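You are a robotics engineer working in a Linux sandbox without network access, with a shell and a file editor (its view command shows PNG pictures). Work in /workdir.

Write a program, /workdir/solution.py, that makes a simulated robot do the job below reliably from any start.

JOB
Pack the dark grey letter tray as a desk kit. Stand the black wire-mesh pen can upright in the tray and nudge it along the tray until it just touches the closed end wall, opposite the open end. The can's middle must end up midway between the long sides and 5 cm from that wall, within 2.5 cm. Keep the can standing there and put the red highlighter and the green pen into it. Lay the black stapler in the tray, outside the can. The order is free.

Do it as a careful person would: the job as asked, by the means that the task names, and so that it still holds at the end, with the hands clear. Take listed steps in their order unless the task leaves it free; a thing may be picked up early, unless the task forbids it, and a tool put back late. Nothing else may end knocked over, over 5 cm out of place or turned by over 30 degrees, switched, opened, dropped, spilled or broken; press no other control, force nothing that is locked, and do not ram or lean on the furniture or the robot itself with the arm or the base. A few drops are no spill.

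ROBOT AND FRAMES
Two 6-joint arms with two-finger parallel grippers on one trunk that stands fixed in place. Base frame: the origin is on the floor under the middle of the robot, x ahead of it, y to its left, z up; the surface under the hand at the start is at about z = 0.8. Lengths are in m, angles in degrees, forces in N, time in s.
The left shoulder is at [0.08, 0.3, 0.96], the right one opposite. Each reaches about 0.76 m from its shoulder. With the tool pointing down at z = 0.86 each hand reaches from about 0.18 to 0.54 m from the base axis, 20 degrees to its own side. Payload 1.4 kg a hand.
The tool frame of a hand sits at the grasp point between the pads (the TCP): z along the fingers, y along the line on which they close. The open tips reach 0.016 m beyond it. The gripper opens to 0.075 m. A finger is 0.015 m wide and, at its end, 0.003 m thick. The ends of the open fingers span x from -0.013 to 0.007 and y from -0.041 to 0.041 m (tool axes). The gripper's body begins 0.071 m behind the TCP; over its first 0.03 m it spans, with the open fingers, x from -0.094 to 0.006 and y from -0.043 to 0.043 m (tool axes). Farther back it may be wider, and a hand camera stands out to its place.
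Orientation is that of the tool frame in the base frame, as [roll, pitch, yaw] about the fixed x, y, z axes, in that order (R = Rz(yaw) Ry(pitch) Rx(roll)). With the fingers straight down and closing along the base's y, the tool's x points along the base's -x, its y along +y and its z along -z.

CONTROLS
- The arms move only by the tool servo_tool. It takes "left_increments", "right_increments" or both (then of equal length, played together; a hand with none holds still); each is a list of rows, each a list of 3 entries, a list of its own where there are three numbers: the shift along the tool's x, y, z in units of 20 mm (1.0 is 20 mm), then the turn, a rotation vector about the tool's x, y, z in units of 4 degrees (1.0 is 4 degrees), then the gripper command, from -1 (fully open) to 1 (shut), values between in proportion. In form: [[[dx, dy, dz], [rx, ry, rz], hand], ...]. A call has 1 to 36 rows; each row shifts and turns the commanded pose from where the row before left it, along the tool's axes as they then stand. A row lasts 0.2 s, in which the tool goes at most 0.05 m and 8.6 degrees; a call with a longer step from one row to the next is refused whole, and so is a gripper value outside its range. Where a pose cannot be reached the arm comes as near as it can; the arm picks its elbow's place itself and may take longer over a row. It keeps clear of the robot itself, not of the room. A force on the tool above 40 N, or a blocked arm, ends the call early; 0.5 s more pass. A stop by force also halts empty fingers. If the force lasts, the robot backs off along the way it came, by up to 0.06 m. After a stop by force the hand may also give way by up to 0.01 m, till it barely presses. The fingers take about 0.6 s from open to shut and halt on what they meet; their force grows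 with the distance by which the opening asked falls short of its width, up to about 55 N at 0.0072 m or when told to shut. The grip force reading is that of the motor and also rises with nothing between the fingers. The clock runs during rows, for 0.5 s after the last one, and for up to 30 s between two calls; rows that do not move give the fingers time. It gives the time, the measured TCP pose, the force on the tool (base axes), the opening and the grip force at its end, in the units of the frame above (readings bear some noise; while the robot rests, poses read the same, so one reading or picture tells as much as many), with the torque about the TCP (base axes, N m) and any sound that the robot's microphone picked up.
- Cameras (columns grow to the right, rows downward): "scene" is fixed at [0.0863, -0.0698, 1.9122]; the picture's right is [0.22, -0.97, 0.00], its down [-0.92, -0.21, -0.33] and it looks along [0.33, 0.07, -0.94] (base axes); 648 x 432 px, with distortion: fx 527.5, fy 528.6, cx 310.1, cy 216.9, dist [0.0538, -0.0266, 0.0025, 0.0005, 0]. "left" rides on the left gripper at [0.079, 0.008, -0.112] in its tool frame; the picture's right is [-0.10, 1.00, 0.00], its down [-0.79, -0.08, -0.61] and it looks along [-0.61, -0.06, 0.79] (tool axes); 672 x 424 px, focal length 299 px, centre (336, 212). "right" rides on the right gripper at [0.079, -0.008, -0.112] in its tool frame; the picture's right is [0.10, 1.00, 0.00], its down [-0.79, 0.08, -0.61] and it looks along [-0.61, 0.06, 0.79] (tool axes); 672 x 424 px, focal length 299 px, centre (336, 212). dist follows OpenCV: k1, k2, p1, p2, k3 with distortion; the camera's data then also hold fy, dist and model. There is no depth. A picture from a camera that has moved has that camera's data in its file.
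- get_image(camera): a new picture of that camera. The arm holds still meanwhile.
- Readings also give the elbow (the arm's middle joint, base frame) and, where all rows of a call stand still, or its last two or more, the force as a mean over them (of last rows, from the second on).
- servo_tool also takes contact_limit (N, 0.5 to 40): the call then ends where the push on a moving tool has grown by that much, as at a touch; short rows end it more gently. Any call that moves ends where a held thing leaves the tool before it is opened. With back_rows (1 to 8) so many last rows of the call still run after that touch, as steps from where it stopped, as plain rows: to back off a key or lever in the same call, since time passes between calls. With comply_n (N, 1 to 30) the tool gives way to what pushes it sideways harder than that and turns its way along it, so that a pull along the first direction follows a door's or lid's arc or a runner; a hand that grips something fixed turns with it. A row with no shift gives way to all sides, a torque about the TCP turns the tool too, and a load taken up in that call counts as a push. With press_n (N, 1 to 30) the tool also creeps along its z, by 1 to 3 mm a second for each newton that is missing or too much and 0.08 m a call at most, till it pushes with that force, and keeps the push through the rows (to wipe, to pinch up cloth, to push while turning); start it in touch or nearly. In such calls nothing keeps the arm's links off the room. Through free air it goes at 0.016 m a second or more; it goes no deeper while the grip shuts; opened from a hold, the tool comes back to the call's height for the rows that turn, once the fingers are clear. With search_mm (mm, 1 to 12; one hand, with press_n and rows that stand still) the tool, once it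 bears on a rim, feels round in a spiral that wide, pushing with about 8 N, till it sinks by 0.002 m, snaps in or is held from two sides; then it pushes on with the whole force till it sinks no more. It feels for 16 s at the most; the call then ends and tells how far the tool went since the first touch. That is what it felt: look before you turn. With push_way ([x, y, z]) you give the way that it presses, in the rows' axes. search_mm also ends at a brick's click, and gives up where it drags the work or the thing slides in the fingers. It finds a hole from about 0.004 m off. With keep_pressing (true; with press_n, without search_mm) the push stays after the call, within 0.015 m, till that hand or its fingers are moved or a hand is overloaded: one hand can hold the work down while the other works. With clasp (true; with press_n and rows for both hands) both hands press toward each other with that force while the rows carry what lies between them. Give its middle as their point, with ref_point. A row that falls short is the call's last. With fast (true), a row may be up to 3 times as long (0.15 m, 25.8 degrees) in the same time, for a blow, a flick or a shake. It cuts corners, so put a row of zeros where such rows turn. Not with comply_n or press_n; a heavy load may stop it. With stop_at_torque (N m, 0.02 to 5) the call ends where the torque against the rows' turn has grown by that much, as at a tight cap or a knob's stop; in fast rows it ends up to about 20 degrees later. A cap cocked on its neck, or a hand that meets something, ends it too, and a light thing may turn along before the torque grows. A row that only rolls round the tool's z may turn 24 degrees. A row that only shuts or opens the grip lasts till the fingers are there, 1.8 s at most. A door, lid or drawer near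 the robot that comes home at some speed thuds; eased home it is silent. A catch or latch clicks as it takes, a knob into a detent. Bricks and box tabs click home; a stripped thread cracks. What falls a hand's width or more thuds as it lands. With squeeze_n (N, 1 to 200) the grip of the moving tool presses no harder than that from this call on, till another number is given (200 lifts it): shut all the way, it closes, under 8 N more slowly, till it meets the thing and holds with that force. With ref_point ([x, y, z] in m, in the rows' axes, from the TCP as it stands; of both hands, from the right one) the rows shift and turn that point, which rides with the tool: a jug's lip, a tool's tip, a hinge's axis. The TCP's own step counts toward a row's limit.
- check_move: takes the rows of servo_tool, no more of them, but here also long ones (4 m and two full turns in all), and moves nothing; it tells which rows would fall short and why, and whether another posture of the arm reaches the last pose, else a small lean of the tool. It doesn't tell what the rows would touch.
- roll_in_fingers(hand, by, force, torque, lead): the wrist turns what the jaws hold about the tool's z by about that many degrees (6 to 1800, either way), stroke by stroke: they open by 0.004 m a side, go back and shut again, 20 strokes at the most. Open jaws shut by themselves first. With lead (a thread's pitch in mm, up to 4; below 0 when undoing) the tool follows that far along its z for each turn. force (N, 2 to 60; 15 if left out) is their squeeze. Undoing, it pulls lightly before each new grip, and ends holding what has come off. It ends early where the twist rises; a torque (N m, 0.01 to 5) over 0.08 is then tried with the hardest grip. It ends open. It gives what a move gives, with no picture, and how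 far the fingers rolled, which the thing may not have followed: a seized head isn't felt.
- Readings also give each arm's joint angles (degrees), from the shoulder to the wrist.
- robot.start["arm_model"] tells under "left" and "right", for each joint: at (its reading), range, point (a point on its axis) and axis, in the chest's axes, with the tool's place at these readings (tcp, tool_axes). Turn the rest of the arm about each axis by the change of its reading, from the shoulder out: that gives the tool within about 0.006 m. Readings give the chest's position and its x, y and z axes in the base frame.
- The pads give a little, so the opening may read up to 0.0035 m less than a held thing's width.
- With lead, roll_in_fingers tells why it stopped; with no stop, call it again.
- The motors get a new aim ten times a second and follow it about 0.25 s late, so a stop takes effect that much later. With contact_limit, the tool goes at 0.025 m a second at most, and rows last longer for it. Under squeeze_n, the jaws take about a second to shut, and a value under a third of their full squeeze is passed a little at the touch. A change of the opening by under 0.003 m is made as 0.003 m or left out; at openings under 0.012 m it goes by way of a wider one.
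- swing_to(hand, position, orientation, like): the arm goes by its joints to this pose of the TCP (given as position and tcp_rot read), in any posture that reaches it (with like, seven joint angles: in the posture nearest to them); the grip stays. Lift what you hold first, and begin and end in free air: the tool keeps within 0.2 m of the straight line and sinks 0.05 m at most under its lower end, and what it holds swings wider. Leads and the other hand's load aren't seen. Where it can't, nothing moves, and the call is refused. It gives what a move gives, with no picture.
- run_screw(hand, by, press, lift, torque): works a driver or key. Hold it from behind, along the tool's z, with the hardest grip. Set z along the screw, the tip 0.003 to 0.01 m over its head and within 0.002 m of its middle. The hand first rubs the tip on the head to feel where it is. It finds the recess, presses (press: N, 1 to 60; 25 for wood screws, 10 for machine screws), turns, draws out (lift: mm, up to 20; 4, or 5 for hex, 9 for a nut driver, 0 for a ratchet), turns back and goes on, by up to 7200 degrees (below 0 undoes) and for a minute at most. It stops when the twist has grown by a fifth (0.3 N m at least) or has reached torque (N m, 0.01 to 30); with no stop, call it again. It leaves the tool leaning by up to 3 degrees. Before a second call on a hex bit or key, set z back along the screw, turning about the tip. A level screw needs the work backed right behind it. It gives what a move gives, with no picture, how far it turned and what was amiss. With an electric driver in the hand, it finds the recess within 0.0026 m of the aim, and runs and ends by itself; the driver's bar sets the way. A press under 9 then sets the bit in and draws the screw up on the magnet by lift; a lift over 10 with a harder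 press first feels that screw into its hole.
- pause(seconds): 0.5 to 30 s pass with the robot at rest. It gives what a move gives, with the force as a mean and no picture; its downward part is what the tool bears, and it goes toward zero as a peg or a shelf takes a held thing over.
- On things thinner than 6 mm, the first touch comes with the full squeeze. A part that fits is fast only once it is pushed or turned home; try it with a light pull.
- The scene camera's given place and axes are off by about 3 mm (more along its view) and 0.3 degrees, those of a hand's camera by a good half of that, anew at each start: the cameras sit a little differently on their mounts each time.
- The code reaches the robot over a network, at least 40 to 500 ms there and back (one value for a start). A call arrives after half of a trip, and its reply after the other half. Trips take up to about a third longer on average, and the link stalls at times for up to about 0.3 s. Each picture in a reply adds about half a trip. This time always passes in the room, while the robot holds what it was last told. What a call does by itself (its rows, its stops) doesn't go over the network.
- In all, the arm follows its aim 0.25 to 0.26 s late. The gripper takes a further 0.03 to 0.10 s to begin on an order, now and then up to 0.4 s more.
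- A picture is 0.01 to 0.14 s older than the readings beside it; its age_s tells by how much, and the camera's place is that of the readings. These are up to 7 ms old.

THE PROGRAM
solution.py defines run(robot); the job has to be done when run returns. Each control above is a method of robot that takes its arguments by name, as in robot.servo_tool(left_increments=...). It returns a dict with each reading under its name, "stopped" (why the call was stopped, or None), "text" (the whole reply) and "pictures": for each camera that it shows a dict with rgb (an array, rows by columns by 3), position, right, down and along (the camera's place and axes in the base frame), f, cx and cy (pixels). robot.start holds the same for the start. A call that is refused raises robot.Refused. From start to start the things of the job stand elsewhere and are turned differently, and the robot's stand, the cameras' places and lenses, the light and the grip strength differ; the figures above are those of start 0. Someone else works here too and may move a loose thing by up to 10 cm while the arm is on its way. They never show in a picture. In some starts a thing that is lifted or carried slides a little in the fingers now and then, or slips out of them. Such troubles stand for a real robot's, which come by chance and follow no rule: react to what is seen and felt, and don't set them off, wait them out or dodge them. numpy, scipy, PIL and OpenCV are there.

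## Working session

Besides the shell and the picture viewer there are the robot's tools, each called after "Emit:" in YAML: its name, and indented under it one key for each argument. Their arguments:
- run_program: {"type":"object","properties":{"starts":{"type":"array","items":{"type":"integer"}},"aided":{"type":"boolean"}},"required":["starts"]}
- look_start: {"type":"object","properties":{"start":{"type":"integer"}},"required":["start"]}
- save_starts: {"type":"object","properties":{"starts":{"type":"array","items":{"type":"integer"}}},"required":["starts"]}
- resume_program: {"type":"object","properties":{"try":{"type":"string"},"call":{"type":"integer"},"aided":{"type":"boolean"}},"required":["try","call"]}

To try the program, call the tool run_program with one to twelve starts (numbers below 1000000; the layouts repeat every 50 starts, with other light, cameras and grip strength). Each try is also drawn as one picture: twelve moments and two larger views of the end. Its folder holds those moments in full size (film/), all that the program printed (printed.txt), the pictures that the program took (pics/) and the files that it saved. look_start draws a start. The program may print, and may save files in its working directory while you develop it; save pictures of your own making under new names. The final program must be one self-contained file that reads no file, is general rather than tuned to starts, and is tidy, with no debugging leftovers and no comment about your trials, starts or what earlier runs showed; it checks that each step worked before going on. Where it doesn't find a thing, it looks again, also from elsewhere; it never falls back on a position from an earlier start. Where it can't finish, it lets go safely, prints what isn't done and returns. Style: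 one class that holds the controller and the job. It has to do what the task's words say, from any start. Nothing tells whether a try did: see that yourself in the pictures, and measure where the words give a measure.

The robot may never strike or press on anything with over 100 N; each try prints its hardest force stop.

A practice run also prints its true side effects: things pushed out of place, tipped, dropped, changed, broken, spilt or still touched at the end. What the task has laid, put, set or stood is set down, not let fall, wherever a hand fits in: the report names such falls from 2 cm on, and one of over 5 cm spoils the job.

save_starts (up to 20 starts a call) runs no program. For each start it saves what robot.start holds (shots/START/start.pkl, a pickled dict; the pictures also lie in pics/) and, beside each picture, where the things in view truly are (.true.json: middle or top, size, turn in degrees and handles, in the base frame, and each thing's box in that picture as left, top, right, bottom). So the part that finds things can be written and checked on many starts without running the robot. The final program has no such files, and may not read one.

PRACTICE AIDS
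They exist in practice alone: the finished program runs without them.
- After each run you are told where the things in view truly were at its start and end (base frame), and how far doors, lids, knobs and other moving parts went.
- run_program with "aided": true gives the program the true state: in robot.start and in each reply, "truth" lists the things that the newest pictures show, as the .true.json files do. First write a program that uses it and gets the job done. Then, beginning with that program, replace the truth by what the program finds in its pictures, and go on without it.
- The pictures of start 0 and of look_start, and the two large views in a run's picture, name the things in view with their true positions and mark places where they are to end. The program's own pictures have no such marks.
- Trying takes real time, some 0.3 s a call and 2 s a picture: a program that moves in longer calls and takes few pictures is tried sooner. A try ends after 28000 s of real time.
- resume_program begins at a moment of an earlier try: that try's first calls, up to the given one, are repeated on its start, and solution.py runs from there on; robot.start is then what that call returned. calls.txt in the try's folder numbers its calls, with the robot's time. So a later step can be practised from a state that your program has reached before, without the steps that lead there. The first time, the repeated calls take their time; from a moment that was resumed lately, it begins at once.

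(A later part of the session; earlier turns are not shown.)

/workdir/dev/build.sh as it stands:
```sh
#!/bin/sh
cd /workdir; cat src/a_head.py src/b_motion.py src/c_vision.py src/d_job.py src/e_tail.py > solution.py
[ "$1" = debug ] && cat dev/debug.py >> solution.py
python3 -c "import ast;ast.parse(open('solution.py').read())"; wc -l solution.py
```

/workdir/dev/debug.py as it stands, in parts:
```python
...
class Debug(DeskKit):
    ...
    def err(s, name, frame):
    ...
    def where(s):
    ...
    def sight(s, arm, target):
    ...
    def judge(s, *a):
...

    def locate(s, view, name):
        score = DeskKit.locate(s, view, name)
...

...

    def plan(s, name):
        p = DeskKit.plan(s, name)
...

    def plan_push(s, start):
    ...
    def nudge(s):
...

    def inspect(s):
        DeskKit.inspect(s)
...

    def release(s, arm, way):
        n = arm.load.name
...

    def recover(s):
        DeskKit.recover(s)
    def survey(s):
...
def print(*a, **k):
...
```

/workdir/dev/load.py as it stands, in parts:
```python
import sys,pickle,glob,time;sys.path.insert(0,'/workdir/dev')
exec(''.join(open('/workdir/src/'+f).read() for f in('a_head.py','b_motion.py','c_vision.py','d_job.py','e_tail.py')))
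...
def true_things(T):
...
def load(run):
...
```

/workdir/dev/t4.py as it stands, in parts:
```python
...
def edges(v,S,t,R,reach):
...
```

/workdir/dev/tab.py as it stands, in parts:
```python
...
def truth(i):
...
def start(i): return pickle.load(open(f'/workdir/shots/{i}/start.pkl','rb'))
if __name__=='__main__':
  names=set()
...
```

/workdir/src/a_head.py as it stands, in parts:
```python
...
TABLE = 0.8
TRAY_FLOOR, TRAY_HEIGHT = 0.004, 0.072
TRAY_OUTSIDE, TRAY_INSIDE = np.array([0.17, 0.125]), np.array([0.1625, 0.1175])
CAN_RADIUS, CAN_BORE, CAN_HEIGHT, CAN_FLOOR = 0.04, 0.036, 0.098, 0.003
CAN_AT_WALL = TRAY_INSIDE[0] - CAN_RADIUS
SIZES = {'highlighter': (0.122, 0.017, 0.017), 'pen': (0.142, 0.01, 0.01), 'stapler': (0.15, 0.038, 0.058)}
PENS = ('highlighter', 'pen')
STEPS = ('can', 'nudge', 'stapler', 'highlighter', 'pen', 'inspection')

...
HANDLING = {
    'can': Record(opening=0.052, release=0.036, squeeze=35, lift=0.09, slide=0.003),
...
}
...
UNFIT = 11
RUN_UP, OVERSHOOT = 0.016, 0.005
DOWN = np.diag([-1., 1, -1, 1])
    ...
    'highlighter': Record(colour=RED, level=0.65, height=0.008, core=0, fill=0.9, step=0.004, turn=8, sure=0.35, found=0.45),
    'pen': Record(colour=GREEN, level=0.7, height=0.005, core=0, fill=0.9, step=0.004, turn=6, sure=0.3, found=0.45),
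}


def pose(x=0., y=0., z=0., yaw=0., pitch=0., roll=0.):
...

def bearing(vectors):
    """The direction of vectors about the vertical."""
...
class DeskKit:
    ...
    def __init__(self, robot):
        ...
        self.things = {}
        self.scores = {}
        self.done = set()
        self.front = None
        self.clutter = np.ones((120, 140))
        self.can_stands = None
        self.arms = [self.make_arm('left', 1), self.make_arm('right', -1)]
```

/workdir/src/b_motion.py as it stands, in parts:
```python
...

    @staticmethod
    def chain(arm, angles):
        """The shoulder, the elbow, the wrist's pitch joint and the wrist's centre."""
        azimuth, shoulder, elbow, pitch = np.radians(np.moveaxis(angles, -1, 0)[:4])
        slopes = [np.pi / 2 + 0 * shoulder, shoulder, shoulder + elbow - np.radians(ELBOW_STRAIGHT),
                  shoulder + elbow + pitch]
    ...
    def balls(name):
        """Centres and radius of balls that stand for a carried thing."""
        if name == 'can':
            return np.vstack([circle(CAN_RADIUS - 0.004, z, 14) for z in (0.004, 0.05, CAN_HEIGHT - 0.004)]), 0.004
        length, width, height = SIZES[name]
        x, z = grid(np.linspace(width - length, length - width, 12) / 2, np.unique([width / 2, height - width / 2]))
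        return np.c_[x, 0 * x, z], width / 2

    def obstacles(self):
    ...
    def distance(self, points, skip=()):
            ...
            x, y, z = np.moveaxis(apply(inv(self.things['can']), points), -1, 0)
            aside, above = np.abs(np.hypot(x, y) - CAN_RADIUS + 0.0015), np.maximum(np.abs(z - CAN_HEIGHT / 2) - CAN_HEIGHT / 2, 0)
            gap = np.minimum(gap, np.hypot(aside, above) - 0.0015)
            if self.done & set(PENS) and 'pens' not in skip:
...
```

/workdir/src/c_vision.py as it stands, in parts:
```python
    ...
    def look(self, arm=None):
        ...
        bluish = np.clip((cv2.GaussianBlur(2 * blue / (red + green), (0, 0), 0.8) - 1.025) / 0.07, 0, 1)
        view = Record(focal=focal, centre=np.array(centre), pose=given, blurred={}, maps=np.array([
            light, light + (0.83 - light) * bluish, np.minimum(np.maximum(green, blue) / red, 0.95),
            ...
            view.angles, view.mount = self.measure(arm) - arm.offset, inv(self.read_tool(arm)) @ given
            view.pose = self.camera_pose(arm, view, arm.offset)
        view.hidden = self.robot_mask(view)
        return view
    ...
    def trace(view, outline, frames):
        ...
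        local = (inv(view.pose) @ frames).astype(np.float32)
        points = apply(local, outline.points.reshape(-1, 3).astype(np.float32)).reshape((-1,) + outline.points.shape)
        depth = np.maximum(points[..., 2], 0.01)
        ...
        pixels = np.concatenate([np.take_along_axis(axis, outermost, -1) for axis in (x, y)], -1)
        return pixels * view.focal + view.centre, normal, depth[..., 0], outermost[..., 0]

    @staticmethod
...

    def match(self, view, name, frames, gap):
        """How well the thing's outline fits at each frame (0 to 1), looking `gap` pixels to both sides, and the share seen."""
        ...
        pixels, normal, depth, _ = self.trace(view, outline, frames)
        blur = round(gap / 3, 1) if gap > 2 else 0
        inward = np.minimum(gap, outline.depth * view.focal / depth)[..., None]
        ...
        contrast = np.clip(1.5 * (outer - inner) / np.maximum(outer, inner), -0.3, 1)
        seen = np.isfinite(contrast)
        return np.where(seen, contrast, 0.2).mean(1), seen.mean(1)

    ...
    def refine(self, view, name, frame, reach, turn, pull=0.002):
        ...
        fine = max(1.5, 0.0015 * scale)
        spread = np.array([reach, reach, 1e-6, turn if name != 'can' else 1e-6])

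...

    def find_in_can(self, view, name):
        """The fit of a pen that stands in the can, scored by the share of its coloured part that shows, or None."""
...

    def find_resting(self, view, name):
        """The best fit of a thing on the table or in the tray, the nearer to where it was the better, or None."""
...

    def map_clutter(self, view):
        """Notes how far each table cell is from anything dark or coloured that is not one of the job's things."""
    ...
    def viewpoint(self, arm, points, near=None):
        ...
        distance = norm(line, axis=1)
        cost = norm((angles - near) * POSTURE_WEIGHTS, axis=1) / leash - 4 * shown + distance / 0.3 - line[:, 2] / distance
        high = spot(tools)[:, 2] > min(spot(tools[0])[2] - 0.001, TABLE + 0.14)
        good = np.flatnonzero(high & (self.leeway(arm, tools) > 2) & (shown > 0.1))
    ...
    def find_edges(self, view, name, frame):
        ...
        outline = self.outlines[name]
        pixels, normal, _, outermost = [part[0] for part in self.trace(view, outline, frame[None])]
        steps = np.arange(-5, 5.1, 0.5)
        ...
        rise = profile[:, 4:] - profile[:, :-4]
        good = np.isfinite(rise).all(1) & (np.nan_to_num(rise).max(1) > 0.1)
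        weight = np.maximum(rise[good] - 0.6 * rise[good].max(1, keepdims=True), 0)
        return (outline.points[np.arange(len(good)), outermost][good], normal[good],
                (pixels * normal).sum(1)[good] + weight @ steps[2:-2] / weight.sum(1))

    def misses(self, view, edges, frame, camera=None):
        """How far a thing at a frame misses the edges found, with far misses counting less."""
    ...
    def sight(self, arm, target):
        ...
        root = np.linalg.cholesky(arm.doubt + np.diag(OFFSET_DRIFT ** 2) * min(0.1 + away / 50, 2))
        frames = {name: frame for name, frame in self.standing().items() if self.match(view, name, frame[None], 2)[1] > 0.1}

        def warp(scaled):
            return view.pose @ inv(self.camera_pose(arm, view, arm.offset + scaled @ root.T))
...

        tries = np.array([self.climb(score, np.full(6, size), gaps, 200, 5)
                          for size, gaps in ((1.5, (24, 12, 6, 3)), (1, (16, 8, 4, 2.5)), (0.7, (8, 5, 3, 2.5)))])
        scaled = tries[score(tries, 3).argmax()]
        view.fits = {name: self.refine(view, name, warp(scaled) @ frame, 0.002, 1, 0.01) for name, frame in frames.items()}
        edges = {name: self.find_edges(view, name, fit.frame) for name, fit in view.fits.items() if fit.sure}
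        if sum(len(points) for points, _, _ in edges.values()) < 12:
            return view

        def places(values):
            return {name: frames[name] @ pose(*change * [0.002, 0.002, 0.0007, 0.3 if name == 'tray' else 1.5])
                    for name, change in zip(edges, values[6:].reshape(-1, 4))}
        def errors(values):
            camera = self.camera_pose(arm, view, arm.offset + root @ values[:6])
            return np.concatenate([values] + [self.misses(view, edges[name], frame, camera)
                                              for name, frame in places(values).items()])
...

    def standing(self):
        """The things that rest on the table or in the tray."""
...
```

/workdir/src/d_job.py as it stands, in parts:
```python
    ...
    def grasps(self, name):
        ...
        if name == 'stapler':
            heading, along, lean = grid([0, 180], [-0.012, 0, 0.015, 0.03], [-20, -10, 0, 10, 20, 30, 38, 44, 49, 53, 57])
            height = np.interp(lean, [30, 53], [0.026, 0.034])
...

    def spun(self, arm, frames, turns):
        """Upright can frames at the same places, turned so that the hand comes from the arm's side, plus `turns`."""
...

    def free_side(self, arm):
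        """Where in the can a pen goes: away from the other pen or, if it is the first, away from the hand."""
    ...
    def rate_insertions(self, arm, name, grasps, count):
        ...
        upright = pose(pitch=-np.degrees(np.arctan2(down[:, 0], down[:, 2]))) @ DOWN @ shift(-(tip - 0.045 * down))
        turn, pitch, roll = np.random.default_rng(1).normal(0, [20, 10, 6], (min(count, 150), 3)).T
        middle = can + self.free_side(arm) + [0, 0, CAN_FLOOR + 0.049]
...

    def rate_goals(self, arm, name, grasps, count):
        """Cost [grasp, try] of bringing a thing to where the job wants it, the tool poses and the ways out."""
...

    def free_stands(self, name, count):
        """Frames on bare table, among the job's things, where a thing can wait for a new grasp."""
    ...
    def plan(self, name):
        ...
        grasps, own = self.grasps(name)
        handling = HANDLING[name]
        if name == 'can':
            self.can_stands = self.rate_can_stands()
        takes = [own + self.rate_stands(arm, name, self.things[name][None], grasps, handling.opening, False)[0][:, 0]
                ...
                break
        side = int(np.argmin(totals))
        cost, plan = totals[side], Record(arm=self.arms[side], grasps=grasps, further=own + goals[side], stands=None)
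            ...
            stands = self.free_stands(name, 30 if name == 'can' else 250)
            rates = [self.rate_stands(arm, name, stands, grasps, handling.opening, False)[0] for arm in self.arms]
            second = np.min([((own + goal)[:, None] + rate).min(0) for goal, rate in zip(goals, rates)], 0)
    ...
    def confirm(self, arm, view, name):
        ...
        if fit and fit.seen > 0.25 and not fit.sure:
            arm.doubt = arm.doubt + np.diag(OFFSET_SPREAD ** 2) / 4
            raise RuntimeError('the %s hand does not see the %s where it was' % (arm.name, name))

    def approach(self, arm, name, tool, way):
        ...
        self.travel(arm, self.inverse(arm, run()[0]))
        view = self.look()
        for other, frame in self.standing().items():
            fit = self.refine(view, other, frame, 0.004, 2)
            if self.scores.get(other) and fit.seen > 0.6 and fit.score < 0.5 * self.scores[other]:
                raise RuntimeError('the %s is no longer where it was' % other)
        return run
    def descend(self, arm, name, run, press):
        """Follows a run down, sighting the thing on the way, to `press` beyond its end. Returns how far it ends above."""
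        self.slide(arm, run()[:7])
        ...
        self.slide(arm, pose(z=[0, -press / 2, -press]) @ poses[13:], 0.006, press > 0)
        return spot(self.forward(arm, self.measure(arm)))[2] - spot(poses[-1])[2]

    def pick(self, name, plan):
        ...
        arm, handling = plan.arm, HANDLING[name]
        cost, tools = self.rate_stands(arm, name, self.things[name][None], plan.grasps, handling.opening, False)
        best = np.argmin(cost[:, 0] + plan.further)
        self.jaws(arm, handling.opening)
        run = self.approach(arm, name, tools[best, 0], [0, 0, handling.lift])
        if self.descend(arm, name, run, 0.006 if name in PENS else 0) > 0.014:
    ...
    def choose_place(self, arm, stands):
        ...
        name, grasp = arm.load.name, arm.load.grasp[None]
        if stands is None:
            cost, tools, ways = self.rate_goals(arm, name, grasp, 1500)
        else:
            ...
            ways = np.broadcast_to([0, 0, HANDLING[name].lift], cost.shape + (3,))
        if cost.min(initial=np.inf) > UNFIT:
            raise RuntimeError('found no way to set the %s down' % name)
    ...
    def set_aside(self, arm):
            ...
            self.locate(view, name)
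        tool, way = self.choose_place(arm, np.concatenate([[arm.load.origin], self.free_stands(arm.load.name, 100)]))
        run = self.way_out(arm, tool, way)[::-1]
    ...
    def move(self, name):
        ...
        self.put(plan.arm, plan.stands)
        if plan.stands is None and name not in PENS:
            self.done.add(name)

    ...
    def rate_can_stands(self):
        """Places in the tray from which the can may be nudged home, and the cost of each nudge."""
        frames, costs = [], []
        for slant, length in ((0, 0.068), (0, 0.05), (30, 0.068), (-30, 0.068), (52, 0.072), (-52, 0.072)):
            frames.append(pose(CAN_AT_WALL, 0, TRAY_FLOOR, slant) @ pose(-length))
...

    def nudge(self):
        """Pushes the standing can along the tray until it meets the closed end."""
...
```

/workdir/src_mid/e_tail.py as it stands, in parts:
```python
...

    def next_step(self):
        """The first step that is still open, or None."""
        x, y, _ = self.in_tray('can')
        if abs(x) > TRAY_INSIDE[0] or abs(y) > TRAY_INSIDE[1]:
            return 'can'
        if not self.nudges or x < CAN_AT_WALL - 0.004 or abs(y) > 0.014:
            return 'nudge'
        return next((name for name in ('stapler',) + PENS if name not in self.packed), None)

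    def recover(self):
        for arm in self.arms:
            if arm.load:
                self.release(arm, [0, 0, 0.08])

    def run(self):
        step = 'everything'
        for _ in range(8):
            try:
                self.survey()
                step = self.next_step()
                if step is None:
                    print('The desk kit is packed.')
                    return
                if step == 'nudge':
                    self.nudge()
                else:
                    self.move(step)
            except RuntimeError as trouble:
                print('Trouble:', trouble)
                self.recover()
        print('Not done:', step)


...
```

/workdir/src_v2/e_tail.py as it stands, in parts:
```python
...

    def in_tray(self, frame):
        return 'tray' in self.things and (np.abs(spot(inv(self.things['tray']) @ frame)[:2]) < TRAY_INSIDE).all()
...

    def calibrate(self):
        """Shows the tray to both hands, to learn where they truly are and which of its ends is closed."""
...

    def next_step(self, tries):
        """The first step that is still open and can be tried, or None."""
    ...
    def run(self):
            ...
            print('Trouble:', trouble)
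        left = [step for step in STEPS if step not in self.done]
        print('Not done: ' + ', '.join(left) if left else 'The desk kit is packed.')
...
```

```bash
cd /workdir && cat > dev/p5.py <<'EOF'
import sys; sys.path.insert(0,'dev'); from ed import *
# ---------------------------------------------------------------- head
rep(H,"STEPS = ('can', 'nudge', 'stapler', 'highlighter', 'pen', 'inspection')","STEPS = ('can', 'nudge', 'stapler', 'highlighter', 'pen')")
rep(H,"""turn=6, sure=0.3, found=0.45),
}
""","""turn=6, sure=0.3, found=0.45),
}
FALLEN_CAN = Record(colour=BLACK, level=0.6, height=CAN_RADIUS, core=0.035, fill=0.25, step=0.006, turn=9)
""")
rep(H,'''def bearing(vectors):''','''def displaced(frame, changes):
    """A frame shifted by x, y and z and turned about the vertical, for each row of changes."""
    return shift(spot(frame) + changes[..., :3]) @ pose(yaw=changes[..., 3]) @ shift(-spot(frame)) @ frame


def upright(frames):
    return frames[..., 2, 2] > 0.8


def bearing(vectors):''')
rep(H,"""        self.scores = {}
        self.done = set()
""","""        self.scores = {}
        self.ruled_out = []
        self.close_ups = []
        self.done = set()
        self.tries = Counter()
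""")
# ---------------------------------------------------------------- vision
cut(V,"    @staticmethod\n    def trace","        points = apply(local",'''    @staticmethod
    def trace(view, outline, frames, cameras=None):
        """For things at the frames: each probe's pixel, its outward normal, its depth and its outermost point."""
        local = (inv(view.pose if cameras is None else cameras) @ frames).astype(np.float32)
''')
rep(V,"depth[..., 0], outermost[..., 0]\n","depth[..., 0], outline.points[np.arange(x.shape[1]), outermost[..., 0]]\n")
cut(V,"    def match(self","        blur = round(gap",'''    def screened(self, view, name, points):
        """Which points of a thing the tray's walls or the can hide from the camera."""
        line = spot(view.pose) - points
        hidden = np.zeros(points.shape[:-1], bool)
        resting = self.resting()

        def up_to(height):
            return line * np.clip((TABLE + height - points[..., 2:]) / np.maximum(line[..., 2:], 1e-3), 0, 1)

        if name != 'tray' and 'tray' in resting:
            start, end = [apply(inv(resting['tray']), point)[..., :2] for point in (points, points + up_to(TRAY_HEIGHT))]
            inside = (np.abs(start) < TRAY_OUTSIDE).all(-1)
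            hidden = (inside != (np.abs(end) < TRAY_OUTSIDE).all(-1)) & ~(inside & (end[..., 0] < -TRAY_OUTSIDE[0]))
        if name != 'can' and 'can' in resting and upright(resting['can']):
            middle, way = (spot(resting['can']) - points)[..., :2], up_to(CAN_HEIGHT)[..., :2]
            share = np.clip((middle * way).sum(-1) / ((way * way).sum(-1) + 1e-9), 0, 1)
            hidden |= norm(middle - share[..., None] * way, axis=-1) < CAN_RADIUS
        return hidden

    def match(self, view, name, frames, gap, cameras=None):
        """How well the thing's outline fits at each frame (0 to 1), looking `gap` pixels to both sides, and the share seen."""
        outline = self.outlines[name]
        pixels, normal, depth, points = self.trace(view, outline, frames, cameras)
''')
rep(V,"        seen = np.isfinite(contrast)\n","        seen = np.isfinite(contrast) & ~self.screened(view, name, apply(frames, points))\n")
cut(V,"        spread = np.array([reach, reach, 1e-6","    def find_in_can",'''        spread = np.array([reach, reach, 1e-6, 1e-6 if name == 'can' and upright(frame) else turn])

        def score(changes, gap):
            return self.match(view, name, displaced(frame, changes), gap)[0] - pull * ((changes / spread) ** 2).sum(1)

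        best = self.climb(score, spread, np.geomspace(max(fine, 0.9 * reach * scale), fine, 3))
        return self.judge(view, name, displaced(frame, best), fine)

    def search(self, view, name, middle=WORKPLACE, reach=0.5, fallen=False):
        """The best few fits of a thing around a place. A wide search skips the places that lack its colour."""
        look = FALLEN_CAN if fallen else LOOKS[name]
        steps = np.arange(-reach, reach, look.step)
        cells = np.stack(np.meshgrid(middle[0] + steps, middle[1] + steps, [TABLE], indexing='ij'), -1)[:, :, 0]
        cells[..., 2] += TRAY_FLOOR * (name != 'tray') * self.in_tray(cells)
        value = self.sample(view, self.project(view, cells + [0, 0, look.height]), look.colour)
        kernel = cv2.getStructuringElement(cv2.MORPH_ELLIPSE, (2 * int(look.core / look.step) + 1,) * 2)
        likely = cv2.filter2D((value < look.level).astype(np.float32), -1, kernel / kernel.sum()) > look.fill
        cells = cells[(likely | (reach <= NEAR)) & (cells[..., 0] > 0.18)]
        if not len(cells):
            return []
        index, yaw = grid(np.arange(len(cells)), np.arange(0., 360, look.turn))
        frames = pose(*cells[index].T, yaw) @ (pose(-CAN_HEIGHT / 2, 0, CAN_RADIUS, pitch=90) if fallen else np.eye(4))
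        gap = max(2, 0.9 * look.step * view.focal / norm(spot(frames).mean(0) - spot(view.pose)))
        score = np.concatenate([self.match(view, name, part, gap)[0] for part in np.array_split(frames, len(frames) // 2000 + 1)])
        fits = []
        while len(fits) < 5 and score.max() > -1:
            best = frames[score.argmax()]
            fits.append(self.refine(view, name, best, look.step, look.turn / 2, 0))
            for seen in (best, fits[-1].frame):
                alike = (frames[:, :3, :3] * seen[:3, :3]).sum((1, 2)) > 2.6
                score[alike & (norm(spot(frames) - spot(seen), axis=1) < 0.03)] = -1
        return sorted(fits, key=lambda fit: -fit.whole)

''')
rep(H,"RUN_UP, OVERSHOOT =","WORKPLACE, NEAR = np.array([0.48, 0, TABLE]), 0.025\nRUN_UP, OVERSHOOT =")
cut(V,"    def find_resting","    def map_clutter",'''    def find_resting(self, view, name, middle, reach):
        """The best fit of a thing on the table or in the tray, the nearer to where it was the better, or None."""
        known = self.things.get(name)
        origin, leash = (WORKPLACE, 0.35) if known is None else (spot(known), 0.12)

        def away(fit):
            return norm((spot(fit.frame) - origin)[:2])

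        def worth(fit):
            doubted = not view.close and any(name == other and norm(spot(fit.frame) - place) < 0.012 for other, place in self.ruled_out)
            turned = name == 'tray' and known is not None and fit.frame[:3, 0] @ known[:3, 0] < 0.5
            if doubted or turned or fit.seen < 0.3:
                return 0
            return min(fit.score, fit.whole + 0.15) + 0.06 * (away(fit) < 0.01) - 1.5 * max(away(fit) - leash, 0)

        fits = self.search(view, name, middle, reach)
        if known is not None:
            fits += self.search(view, name, origin, NEAR) + [self.refine(view, name, known, 0.005, 3)]
            best = max(fits, key=worth)
            if name == 'can' and not (away(best) < 0.01 and worth(best) > LOOKS[name].found + 0.06):
                fits += self.search(view, name, middle, min(reach, 0.35), fallen=True)
        best = max(fits, key=worth, default=None)
        return best if best and worth(best) > LOOKS[name].found else None

    def locate(self, view, name, middle=WORKPLACE, reach=0.5):
        """Looks for a thing in a view and notes its place. Returns whether it was found."""
        inside = None
        if name in PENS and 'can' in self.done:
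            inside = self.find_in_can(view, name) if view.close else None
            view = Record(**{**vars(view), 'blurred': {}, 'hidden': view.hidden.copy()})
            hull = np.vstack([circle(CAN_RADIUS, 0, 12), circle(0.06, 0.135, 12)])
            self.paint(view, view.hidden, apply(self.things['can'], hull), 0.004)
        fit = self.find_resting(view, name, middle, reach) or inside
        if not fit:
            return False
        if name == 'tray':
            for other, frame in self.things.items():
                if other != name and self.in_tray(spot(frame)):
                    self.things[other] = fit.frame @ inv(self.things[name]) @ frame
        self.things[name] = fit.frame
        if fit is inside:
            self.done.add(name)
        elif name in PENS:
            self.done.discard(name)
        return True

''')
rep(V,"view = Record(focal=focal, centre=np.array(centre), pose=given, blurred={}, maps","view = Record(close=bool(arm), focal=focal, centre=np.array(centre), pose=given, blurred={}, maps")
rep(V,"""        cost = norm((angles - near) * POSTURE_WEIGHTS, axis=1) / leash - 4 * shown + distance / 0.3 - line[:, 2] / distance
""","""        steepness = line[:, 2] / distance
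        cost = norm((angles - near) * POSTURE_WEIGHTS, axis=1) / leash + distance / 0.3
        cost += 4 * np.maximum(0.55 - steepness, 0) - steepness - 4 * shown
        if arm.load and arm.load.name not in PENS:
            cost += 3 * norm(tools[:, 2, :3] - tools[0, 2, :3], axis=1)
""")
rep(V,"pixels, normal, _, outermost = [part[0]","pixels, normal, _, points = [part[0]")
rep(V,"(np.nan_to_num(rise).max(1) > 0.1)\n","(np.nan_to_num(rise).max(1) > 0.1) & ~self.screened(view, name, apply(frame, points))\n")
cut(V,"        return (outline.points[np.arange(len(good))","    def misses","""        return points[good], normal[good], (pixels * normal).sum(1)[good] + weight @ steps[2:-2] / weight.sum(1)

""")
cut(V,"        def warp(scaled):","        tries = np.array([self.climb(score, np.full","""        def camera(scaled):
            return self.camera_pose(arm, view, arm.offset + scaled @ root.T)

        def score(scaled, gap):
            cameras = camera(scaled)
            return sum(self.match(view, name, frame[None], gap, cameras)[0] * (1 if name in (target, 'tray') else 0.4)
                       for name, frame in frames.items()) - 0.004 * (scaled ** 2).sum(1)

""")
rep(V,"""        view.fits = {name: self.refine(view, name, warp(scaled) @ frame, 0.002, 1, 0.01) for name, frame in frames.items()}
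""","""        view.pose = camera(scaled)
        view.fits = {name: self.refine(view, name, frame, 0.002, 1, 0.01) for name, frame in frames.items()}
""")
rep(V,"""edges.values()) < 12:
            return view""","""edges.values()) < 12:
            view.pose = camera(np.zeros(6))
            return view""")
rep(V,"frames[name] @ pose(*change * [0.002, 0.002, 0.0007, 0.3 if name == 'tray' else 1.5])","displaced(frames[name], change * [0.002, 0.002, 0.0007, 0.3 if name == 'tray' else 1.5])")
rep(V,"""            camera = self.camera_pose(arm, view, arm.offset + root @ values[:6])
            return np.concatenate([values] + [self.misses(view, edges[name], frame, camera)""","""            eye = camera(values[:6])
            return np.concatenate([values] + [self.misses(view, edges[name], frame, eye)""")
rep(V,"        view.pose = self.camera_pose(arm, view, arm.offset)\n        return view","        view.pose = camera(np.zeros(6))\n        return view")
rep(V,"in self.standing().items() if self.match","in self.resting().items() if self.match")
cut(V,"    def standing(self):",None,'''    def resting(self):
        """The things that rest on the table or on the tray's floor."""
        away = [arm.load.name for arm in self.arms if arm.load] + [name for name in PENS if name in self.done]
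        return {name: frame for name, frame in self.things.items() if name not in away}

''')
# ---------------------------------------------------------------- job
cut(J,"    def spun(self","    def free_side",'''    def rate_stands(self, arm, name, frames, grasps, held):
        """Cost [grasp, frame] of taking or setting down a thing at the frames, the tool poses and the ways out."""
        handling = HANDLING[name]
        spins = pose(yaw=np.arange(0, 360, 12 if name == 'can' else 360))[:, None, None]
        tools = frames @ spins @ grasps[:, None]
        ways = handling.lift * np.where(upright(frames)[:, None], [0, 0, 1], 0.6 * frames[:, :3, 2] + [0, 0, 0.2])
        width, touch = handling.release if held else handling.opening, ('table', 'floor', name)
        cost = self.rate(arm, tools, width, touch, name if held else None, grasps[:, None], ways)
        if not upright(frames).all():
            cost += self.rate(arm, tools, width, (name,)) / 4 + self.rate(arm, shift(ways) @ tools, width, (name,)) / 4
        best = cost.argmin(0)[None]
        return (np.take_along_axis(cost, best, 0)[0], np.take_along_axis(tools, best[..., None, None], 0)[0],
                np.broadcast_to(ways, cost.shape[1:] + (3,)))

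''')
cut(J,"    def rate_goals(self","    def free_stands",'''    def rate_can_goals(self, arm, grasps):
        """Rates standing the can in the tray; it may lean a little at first, as it settles by itself."""
        places, costs = self.can_stands
        index, lean = grid(np.arange(len(places)), [0, -4, 4, -8, -12])
        x, y, z = apply(self.things['tray'], places)[index].T
        frames = pose(x, y, z + CAN_RADIUS * np.abs(np.sin(np.radians(lean))), np.degrees(np.arctan2(y - arm.root[1], x - arm.root[0])), lean)
        cost, tools, ways = self.rate_stands(arm, 'can', frames, grasps, True)
        return cost + costs[index] + (lean / 7) ** 2, tools, ways

    def rate_stapler_goals(self, arm, grasps, count):
        """Rates laying the stapler in the tray, narrowing in on the best places. One end may come down first."""
        centres, radius = self.balls('stapler')
        size = np.array([0.13, 0.085, 180, 14])
        settings, rated, results = self.random.uniform(-size, size, (12 * count, 4)) * [1, 1, 1, 0.5], [], []
        for spread in (0.3, 0.15, 0.08, 0.04, 0):
            x, y, yaw, lean = settings.T
            frames = pose(x, y, TRAY_FLOOR + SIZES['stapler'][0] / 2 * np.abs(np.sin(np.radians(lean))), yaw, lean)
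            gap = self.distance(apply(self.things['tray'] @ pose(x, y, TRAY_FLOOR, yaw), centres), ('table', 'floor', 'stapler')).min(1) - radius
            keep = np.flatnonzero((np.abs(apply(frames, centres)[..., :2]) < TRAY_INSIDE).all((1, 2)) & (gap > 0.008))[:count]
            cost, tools, ways = self.rate_stands(arm, 'stapler', self.things['tray'] @ frames[keep], grasps, True)
            results.append((cost + (np.maximum(1 - gap / 0.04, 0) ** 2 + (lean / 6) ** 2)[keep], tools, ways))
            rated += zip(results[-1][0].min(0), settings[keep])
            best = np.reshape([setting for _, setting in sorted(rated, key=lambda pair: pair[0])[:8]], (-1, 4))
            settings = self.random.normal(np.tile(best, (count, 1)), spread * size * [1, 1, 0.5, 3])
            settings[:, 3] = settings[:, 3].clip(-size[3], size[3])
        return [np.concatenate(part, 1) for part in zip(*results)]

    def rate_goals(self, arm, name, grasps):
        """Cost [grasp, try] of bringing a thing to where the job wants it, the tool poses and the ways out."""
        count = 40 if len(grasps) > 1 else 300
        if name in PENS:
            return self.rate_insertions(arm, name, grasps, count)
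        return self.rate_can_goals(arm, grasps) if name == 'can' else self.rate_stapler_goals(arm, grasps, 2 * count)

''')
rep(J,"(min(count, 150), 3)).T","(count, 3)).T")
rep(J,"[-0.012, 0, 0.015, 0.03], [-20","[-0.04, -0.026, -0.012, 0, 0.015, 0.03], [-20")
cut(J,"        handling = HANDLING[name]\n        if name == 'can':\n            self.can_stands","        side = int(np.argmin(totals))","""        if name == 'can':
            self.can_stands = self.rate_can_stands()
        takes = [own + self.rate_stands(arm, name, self.things[name][None], grasps, False)[0][:, 0] for arm in self.arms]
        goals = [self.rate_goals(arm, name, grasps)[0].min(1, initial=np.inf) for arm in self.arms]
        totals = [(take + goal).min() for take, goal in zip(takes, goals)]
""")
rep(J,"self.rate_stands(arm, name, stands, grasps, handling.opening, False)[0] for","self.rate_stands(arm, name, stands, grasps, False)[0] for")
rep(J,"""            arm.doubt = arm.doubt + np.diag(OFFSET_SPREAD ** 2) / 4
""","""            arm.doubt = arm.doubt + np.diag(OFFSET_SPREAD ** 2) / 4
            self.ruled_out.append((name, spot(self.things[name])))
""")
cut(J,"        for other, frame in self.standing().items():","                raise RuntimeError('the %s is no longer","""        for other, frame in self.resting().items():
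            fit = self.refine(view, other, frame, 0.004, 2)
            if self.scores.get(other, 0) > LOOKS[other].found and fit.seen > 0.6 and fit.score < 0.5 * self.scores[other]:
""")
rep(J,"Returns how far it ends above.","Returns how far it ends short.")
rep(J,"        return spot(self.forward(arm, self.measure(arm)))[2] - spot(poses[-1])[2]\n","""        way = spot(poses[-4]) - spot(poses[-1])
        return (spot(self.forward(arm, self.measure(arm))) - spot(poses[-1])) @ way / norm(way)
""")
rep(J,"        cost, tools = self.rate_stands(arm, name, self.things[name][None], plan.grasps, handling.opening, False)","        cost, tools, ways = self.rate_stands(arm, name, self.things[name][None], plan.grasps, False)")
rep(J,"tools[best, 0], [0, 0, handling.lift])","tools[best, 0], ways[best, 0])")
cut(J,"        if stands is None:\n            cost, tools, ways = self.rate_goals","        if cost.min(initial=np.inf) > UNFIT","""        cost, tools, ways = self.rate_goals(arm, name, grasp) if stands is None else self.rate_stands(arm, name, stands, grasp, True)
""")
cut(J,"        view = self.look()\n        for name in self.standing():","        tool, way = self.choose_place(arm, np.conc","""        view = self.look()
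        for name, frame in self.resting().items():
            if name == 'tray' or not self.in_tray(spot(frame)):
                self.locate(view, name)
""")
rep(J,"""        if plan.stands is None and name not in PENS:
""","""        if plan.stands is None:
""")
cut(J,"        frames, costs = [], []\n        for slant","    def nudge(self)","""        places, costs = [], []
        for slant, length in ((0, 0.068), (0, 0.05), (30, 0.068), (-30, 0.068), (52, 0.072), (-52, 0.072)):
            places.append(spot(pose(CAN_AT_WALL, 0, TRAY_FLOOR, slant) @ pose(-length)))
            push = self.plan_push(apply(self.things['tray'], places[-1])[0])
            costs.append(min(push.cost, UNFIT) + (slant / 35) ** 2 + 0.5 * (length < 0.06))
        return np.array(places), np.array(costs) - min(costs)

""")
rep(M,"""            aside, above = np.abs(np.hypot(x, y) - CAN_RADIUS + 0.0015), np.maximum(np.abs(z - CAN_HEIGHT / 2) - CAN_HEIGHT / 2, 0)
""","""            aside = np.hypot(x, y) - CAN_RADIUS + 0.0015
            aside = np.where(z < CAN_FLOOR, np.maximum(aside, 0), np.abs(aside))
            above = np.maximum(np.abs(z - CAN_HEIGHT / 2) - CAN_HEIGHT / 2, 0)
""")
# ---------------------------------------------------------------- tail
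cut(T,"    def in_tray(self","    def calibrate",'''    def in_tray(self, points):
        return 'tray' in self.things and (np.abs(apply(inv(self.things['tray']), points)[..., :2]) < TRAY_INSIDE).all(-1)

    def check(self, name, place, reach, hands=2):
        """Looks for a thing around a place with the hand cameras, first in the views that this survey has taken."""
        if any(self.locate(view, name, place, reach) for view in self.close_ups):
            return True
        for arm in sorted(self.arms, key=lambda arm: norm(place - arm.root))[:hands]:
            self.travel(arm, self.viewpoint(arm, place + np.vstack([circle(0.09, 0, 12), circle(0.05, 0.11, 6)])))
            self.close_ups.append(self.sight(arm, 'tray'))
            self.park(arm)
            if self.locate(self.close_ups[-1], name, place, reach):
                return True
        return False

    def find(self, scene, name):
        """Finds a thing anew. What is black shows poorly in the tray, so there a hand camera has to see it."""
        def dim():
            return name in ('can', 'stapler') and name in self.things and self.in_tray(spot(self.things[name]))

        known = self.things.get(name)
        if dim() and self.check(name, spot(known), 0.08):
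            return
        if self.locate(scene, name) and (not dim() or self.check(name, spot(self.things[name]), 0.08)):
            return
        if known is not None:
            self.things[name] = known
            if self.check(name, spot(known), 0.15):
                return
        self.things.pop(name, None)
        self.done.discard(name)
        if self.tries['search', name] < 3:
            self.tries['search', name] += 1
            any(self.check(name, np.array([x, y, TABLE]), 0.18, 1) for x in (0.4, 0.62) for y in (0, 0.25, -0.25))

''')
cut(T,"        view = self.look()\n        self.scores = {name: self.locate","    def recover",'''        scene, self.close_ups = self.look(), []
        for name in LOOKS:
            self.find(scene, name)
            frame = self.things.get(name)
            if frame is None or not (self.in_tray(spot(frame)) and (name in PENS or upright(frame))):
                self.done.discard(name)
        if 'tray' not in self.things:
            raise RuntimeError('the tray was not found')
        self.scores = {name: self.refine(scene, name, frame, 0.004, 2).score for name, frame in self.resting().items()}
        self.front = self.front or min(spot(frame)[0] for frame in self.things.values())
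        self.map_clutter(scene)
        if 'can' not in self.done or self.place('can')[0] < CAN_AT_WALL - 0.003 or abs(self.place('can')[1]) > 0.018:
            self.done.discard('nudge')

''')
cut(T,"    def next_step(self","        left = [step","""    def next_step(self):
        \"\"\"The first step that is still open and can be tried, or None.\"\"\"
        for step in STEPS:
            ready = (step in self.things or step == 'nudge') and (step in ('can', 'stapler') or 'can' in self.done)
            if ready and step not in self.done and self.tries[step] < 8:
                return step
        return None

    def run(self):
        for _ in range(24):
            try:
                self.recover()
                self.survey()
                step = self.next_step() if self.tries['calibration'] else 'calibration'
                if step is None:
                    break
                self.tries[step] += 1
                if step == 'calibration':
                    self.calibrate()
                elif step == 'nudge':
                    self.nudge()
                else:
                    self.move(step)
            except (RuntimeError, self.robot.Refused) as trouble:
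                print('Trouble:', trouble)
        try:
            self.recover()
            for arm in self.arms:
                self.park(arm)
        except (RuntimeError, self.robot.Refused) as trouble:
            print('Trouble:', trouble)
""")
# ---------------------------------------------------------------- debug
D='dev/debug.py'
cut(D,"    def locate(s, view, name):","    def plan(s, name)",'''    def find_resting(s, *a):
        s.fit = DeskKit.find_resting(s, *a)
        return s.fit

    def locate(s, view, name, *a):
        ok = DeskKit.locate(s, view, name, *a)
        f = s.things.get(name)
        s.located.append('%s%s %s' % (name[:3], '^' * view.close, ('%.2f/%.1f%s%s' % (s.fit.score, s.fit.seen, s.err(name, f if upright(f) else f @ pose(z=0.049)), '' if upright(f) else ' FALLEN %.0f' % bearing(f[:3, 2])) if s.fit else 'in can') if ok else '-'))
        return ok

''')
cut(D,"    def inspect(s):","    def release(s","")
EOF
python3 dev/p5.py && dev/build.sh debug && grep -n "standing\|self.spun" src/*.py dev/*.py | cut -c1-120
```

```text
1487 solution.py
src/d_job.py:60:        """Rates standing the can in the tray; it may lean a little at first, as it settles by itself.""
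src/d_job.py:308:        """Pushes the standing can along the tray until it meets the closed end."""
dev/p1.py:188:        if name in self.standing():
dev/p1.py:238:        for other, frame in self.standing().items():
dev/p1.py:321:        """Pushes the standing can along the tray until it meets the closed end."""
dev/p1.py:398:        self.done |= {name for name in PENS if name in self.things and name not in self.standing()}
dev/p2.py:25:cut(V,"    def sight_load(","    def standing(",'''    def sight_load(self, arm):
dev/p2.py:92:        if name in self.standing():
dev/p2.py:171:        for name in self.standing():
dev/p2.py:196:        self.done |= {name for name in PENS if name in self.things and name not in self.standing()}
dev/p2.py:198:        self.done |= {name for name in PENS if name in self.things and name not in self.standing()}
dev/p5.py:177:rep(V,"in self.standing().items() if self.match","in self.resting().items() if self.match")
dev/p5.py:178:cut(V,"    def standing(self):",None,'''    def resting(self):
dev/p5.py:201:        """Rates standing the can in the tray; it may lean a little at first, as it settles by itself."""
dev/p5.py:248:cut(J,"        for other, frame in self.standing().items():","                raise RuntimeError('the %s i
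dev/p5.py:260:cut(J,"        view = self.look()\n        for name in self.standing():","        tool, way = self.choose_
dev/s1.py:15:            T=dict(s.standing())
dev/s10.py:13:            names=[m for m in PENS if m in s.standing() and m in T and abs(T[m][2,3]-0.8)<0.002 and s.matc
dev/s7.py:10:        names=[m for m in ('stapler',)+PENS if m in s.standing() and m in T and abs(T[m][2,3]-0.8)<0.002 an
```

```bash
cd /workdir && export OMP_NUM_THREADS=1 OPENBLAS_NUM_THREADS=1 && sed -i 's/s.standing()/s.resting()/' dev/s1.py && cat > dev/mock.py <<'EOF'
import sys,time,pickle;sys.path.insert(0,'/workdir/dev')
from load import *
from tab import truth,start
class Mock(DeskKit):
    pivot=0
    def command(s,arm,rows,**k): s.rows+=len(rows)
    def measure(s,arm): return arm.angles.copy() if hasattr(arm,'angles') else DeskKit.measure(s,arm)
    def jaws(s,arm,w,**k): arm.width=w;return 0.006 if s.cur=='can' else SIZES[s.cur][1]
    def sight(s,arm,target): return Record(fits={})
    def refine(s,*a): return Record(seen=0,score=0)
    def look(s,arm=None):
        v=DeskKit.look(s,arm)
        if arm: v.mount=s.mounts[arm.name];v.hidden=s.masks[arm.name].copy()
        return v
    def sight_load(s,arm):
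        if s.fresh and s.pivot and arm.load.name!='stapler': arm.load.grasp=arm.load.grasp@pose(pitch=s.pivot)
        s.fresh=False;return 0
    def choose_place(s,arm,stands):
        t,w=DeskKit.choose_place(s,arm,stands);f=t@inv(arm.load.grasp)
        s.o+=f' L{np.degrees(np.arccos(min(f[2,2],1))):.0f}' if arm.load.name not in PENS else ''
        s.o+=f' g{s.clearance(arm,s.inverse(arm,t)[None],HANDLING[arm.load.name].release,touch=("table","floor","pens"))[0]*1e3:.0f} r{s.leeway(arm,t):.0f}' if stands is None else ''
        return t,w
    def plan_push(s,start): s.push=DeskKit.plan_push(s,start);return s.push
def kit(i,things=None):
    st=start(i%40);s=Mock(Record(start=st,get_image=lambda camera:st));s.rows=0;s.things=things or true_things(truth(i));s.o=f'{i:2d} '
    vs={a.name:DeskKit.look(s,a) for a in s.arms};s.mounts={k:v.mount for k,v in vs.items()};s.masks={k:v.hidden for k,v in vs.items()}
    s.front=min(spot(s.things[n])[0] for n in SIZES);s.map_clutter(s.look())
    for a in s.arms: s.park(a)
    return s
def move(s,n):
    s.cur=n;s.o+='|'+n[:3]
    for k in range(4):
        p=s.plan(n);s.o+=f' {p.arm.name[0]}{p.cost:.1f}';s.fresh=True;s.pick(n,p);g=p.arm.load.grasp
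        s.o+=f'({np.degrees(np.arccos(-g[2,2])):.0f}'+(f',{(g@[0,0,FINGERTIP,1])[0]*g[1,1]*1e3:.0f})' if n=='stapler' else ')');s.put(p.arm,p.stands)
        s.park(p.arm)
        if p.stands is None: s.done.add(n);break
    else: s.o+=' LOOP'
def job(i,things=None,steps=STEPS):
    s=kit(i,things);t0=time.time()
    for n in steps:
        try:
            if n=='nudge':
                s.cur='can';s.nudge();p=s.push;s.o+=f'|nudge {p.arm.name[0]}{p.cost:.1f}'
                for a in s.arms: s.park(a)
            else: move(s,n)
        except RuntimeError as e:
            s.o+=' FAIL '+str(e)
            for a in s.arms: a.load=None;a.angles=a.rest.copy()
    print(s.o,f't{time.time()-t0:.0f}',flush=True)
    return s
if __name__=='__main__':
    import os;Mock.pivot=float(os.environ.get('PIVOT',0))
    for i in map(int,sys.argv[1:]): job(i)
EOF
(python3 dev/mock.py 9 6 > v/a.txt 2>&1 &  python3 dev/mock.py 4 25 > v/b.txt 2>&1; wait); cat v/a.txt v/b.txt
```

```text
 9 |can r3.3(36) L0 l2.2(60) L4 g18 r13|nudge l2.5|sta l6.5(53,-26) L5 g7 r4|hig r3.3(17) g9 r3|pen l1.8(12) r0.2(0) g20 r16 t25
 6 |can r4.2(72) L0 g22 r8|nudge l1.9|sta l9.3(53,0) L5 g3 r10|hig r3.2(24) l1.5(24) g15 r64|pen r0.8(17) g20 r32 t19
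 4 |can r2.2(36) L0 l0.5(48) L0 g31 r14|nudge l1.5|sta l5.9(57,-0) L5 g9 r0|hig r3.1(0) l1.6(24) g15 r62|pen l0.1(8) g20 r41 t24
25 |can l0.4(44) L0 g28 r46|nudge l0.5|sta l5.1(20,-26) L2 g25 r11|hig l3.9(12) l2.2(25) g11 r70|pen l0.4(24) g20 r68 t18
```

```bash
cd /workdir && export OMP_NUM_THREADS=1 OPENBLAS_NUM_THREADS=1 && (python3 dev/mock.py $(seq 0 2 39) > v/a.txt 2>&1 &  python3 dev/mock.py $(seq 1 2 39) > v/b.txt 2>&1; wait); cat v/a.txt v/b.txt | sort -n
```

```text
 0 |can r1.5(28) L0 l0.0(28) L0 g42 r41|nudge l0.6|sta l0.3(20,0) L1 g30 r34|hig r3.9(0) l2.3(24) g10 r66|pen l0.5(24) g21 r51 t26
 1 |can r0.7(48) L0 g21 r13|nudge l1.2|sta l1.7(53,-0) L0 g20 r25|hig r1.7(8) g11 r37|pen l0.6(7) g21 r17 t16
 2 |can r2.4(48) L0 l0.3(40) L0 g27 r12|nudge l1.1|sta l2.8(53,-0) L3 g16 r8|hig r3.3(12) l1.7(25) g15 r58|pen r1.2(16) g15 r8 t21
 3 |can l1.6(60) L0 g44 r36|nudge l1.1|sta l0.4(30,0) L0 g37 r50|hig l2.5(21) g12 r15|pen l0.4(0) g19 r24 t14
 4 |can r2.2(36) L0 l0.5(48) L0 g31 r14|nudge l1.5|sta l5.9(57,-0) L5 g9 r0|hig r3.1(0) l1.6(24) g15 r62|pen l0.1(8) g20 r41 t24
 5 |can r1.2(52) L4 g23 r11|nudge l0.5|sta l1.6(44,-12) L0 g22 r34|hig l2.4(28) g15 r58|pen l0.4(0) g19 r29 t15
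 6 |can r4.2(72) L0 g22 r8|nudge l1.9|sta l9.3(53,0) L5 g3 r10|hig r3.2(24) l1.5(24) g15 r64|pen r0.8(17) g20 r32 t19
 7 |can l1.7(60) L0 g44 r28|nudge l0.6|sta l0.7(30,0) L1 g24 r34|hig l1.8(16) g12 r53|pen l0.4(24) g20 r56 t15
 8 |can r2.6(56) L8 g46 r6|nudge l0.8|sta l0.5(20,0) L0 g33 r35|hig r3.1(0) l1.5(24) g15 r60|pen r0.4(8) g17 r12 t21
 9 |can r3.3(36) L0 l2.2(60) L4 g18 r13|nudge l2.5|sta l6.5(53,-26) L5 g7 r4|hig r3.3(17) g9 r3|pen l1.8(12) r0.2(0) g20 r16 t25
10 |can r0.7(48) L0 g22 r8|nudge l0.4|sta r0.7(30,-0) L0 g23 r36|hig r1.6(8) g11 r50|pen r0.1(0) g21 r40 t18
11 |can r2.4(36) L0 l0.7(52) L0 g45 r16|nudge l1.1|sta l0.5(20,-0) L1 g24 r13|hig l2.9(16) g11 r12|pen l1.9(12) g12 r24 t20
12 |can r1.7(56) L4 g21 r6|nudge r1.7|sta l0.5(38,-0) L0 g30 r33|hig r2.4(8) g10 r5|pen r0.5(7) g21 r34 t17
13 |can l0.5(48) L0 g25 r43|nudge l1.7|sta l3.1(49,-0) L4 g17 r9|hig r1.8(16) g13 r55|pen l0.1(0) g21 r15 t19
14 |can l0.2(36) L0 g42 r47|nudge l0.6|sta l0.4(20,0) L1 g31 r13|hig l2.3(25) g12 r64|pen l0.4(16) g19 r50 t14
15 |can r2.8(60) L4 g30 r11|nudge l0.8|sta r2.3(53,-12) L2 g19 r8|hig r3.3(24) l1.6(16) g12 r53|pen r0.7(24) g15 r10 t18
16 |can r0.4(44) L0 g25 r16|nudge l0.8|sta l0.2(20,0) L0 g40 r40|hig r2.1(8) g9 r45|pen r0.3(24) g20 r57 t18
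17 |can r0.9(44) L4 g25 r15|nudge l0.8|sta l0.8(38,0) L0 g22 r18|hig r1.6(16) g12 r50|pen l0.7(11) g21 r23 t19
18 |can r3.2(52) L0 l0.7(52) L0 g45 r15|nudge l1.0|sta l1.5(38,-12) L0 g25 r62|hig r3.5(0) l1.8(17) g13 r31|pen l3.0(14) g11 r42 t23
19 |can r0.4(44) L0 g27 r16|nudge l0.4|sta l0.2(20,0) L0 g29 r41|hig r3.3(12) r1.5(24) g13 r35|pen l1.8(12) r0.2(16) g20 r57 t29
20 |can l0.3(40) L0 g35 r70|nudge l0.5|sta l2.2(10,15) L0 g23 r20|hig r1.9(11) g11 r47|pen r0.2(0) g21 r32 t18
21 |can r1.7(56) L4 g39 r11|nudge l0.8|sta l2.7(44,-12) L2 g18 r9|hig l2.2(21) g14 r46|pen l0.3(0) g21 r19 t15
22 |can r3.2(56) L0 l0.7(48) L0 g20 r15|nudge l0.9|sta l0.9(30,-0) L1 g25 r11|hig r3.1(12) r1.5(16) g14 r30|pen l0.6(24) g20 r44 t25
23 |can l0.6(48) L0 g28 r60|nudge l0.5|sta l0.3(10,-0) L1 g23 r18|hig r3.2(0) l1.6(24) g13 r65|pen l0.3(16) g19 r67 t23
24 |can r0.1(36) L0 g43 r41|nudge r0.4|sta l0.4(20,-0) L0 g27 r20|hig r2.1(8) g10 r28|pen l0.2(16) g21 r17 t24
25 |can l0.4(44) L0 g28 r46|nudge l0.5|sta l5.1(20,-26) L2 g25 r11|hig l3.9(12) l2.2(25) g11 r70|pen l0.4(24) g20 r68 t19
26 |can r0.9(44) L4 g21 r8|nudge r0.9|sta r0.6(30,0) L0 g24 r18|hig r1.5(16) g12 r40|pen r1.6(0) g16 r42 t17
27 |can l0.7(48) L0 g20 r72|nudge l0.5|sta l0.8(30,-0) L0 g22 r45|hig l2.3(24) g10 r71|pen l3.8(21) g19 r56 t17
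28 |can r0.0(24) L0 g40 r42|nudge r0.4|sta l0.5(30,-0) L0 g24 r46|hig r1.9(8) g10 r20|pen r2.5(28) g21 r29 t25
29 |can r0.7(44) L4 g27 r14|nudge l0.7|sta l1.2(44,15) L0 g21 r28|hig r1.4(16) g13 r49|pen r0.0(0) g21 r23 t19
30 |can r0.6(48) L0 g24 r12|nudge l0.7|sta l1.4(38,-0) L1 g21 r17|hig r3.0(0) r1.4(16) g13 r48|pen l0.7(11) g21 r27 t22
31 |can r0.5(44) L0 g24 r9|nudge l0.6|sta l1.0(30,-12) L1 g25 r34|hig r1.3(24) g14 r63|pen r0.3(8) g20 r41 t18
32 |can l2.7(64) L0 g22 r60|nudge l1.5|sta l2.8(53,15) L5 g17 r7|hig r1.7(16) g13 r35|pen l0.9(17) g21 r53 t16
33 |can l1.2(52) L4 g20 r68|nudge l0.6|sta l0.5(30,-0) L0 g23 r35|hig r2.2(24) g12 r6|pen l0.3(24) g21 r66 t15
34 |can r0.3(40) L0 g37 r15|nudge l0.5|sta l0.6(20,15) L0 g27 r16|hig r1.4(24) g15 r55|pen r0.1(8) g20 r35 t20
35 |can l1.2(56) L0 g28 r59|nudge l0.5|sta l0.5(20,0) L0 g35 r22|hig l2.6(21) g12 r64|pen r0.3(16) g20 r51 t17
36 |can r2.4(44) L0 l0.5(48) L0 g45 r11|nudge l1.0|sta l0.6(0,0) L0 g29 r12|hig r3.1(0) l1.5(8) g11 r33|pen l0.0(0) g21 r43 t23
37 |can l0.0(24) L0 g42 r38|nudge l0.5|sta l0.3(10,0) L0 g27 r13|hig r1.7(8) g11 r11|pen l0.3(24) g21 r47 t16
38 |can l0.7(52) L0 g35 r54|nudge l0.5|sta l1.1(20,-12) L1 g25 r35|hig r1.5(16) g13 r47|pen l0.3(16) g20 r62 t16
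39 |can l0.1(32) L0 g44 r12|nudge l0.7|sta l0.4(30,0) L0 g24 r42|hig l1.6(16) g13 r44|pen l1.9(7) g19 r29 t15
```

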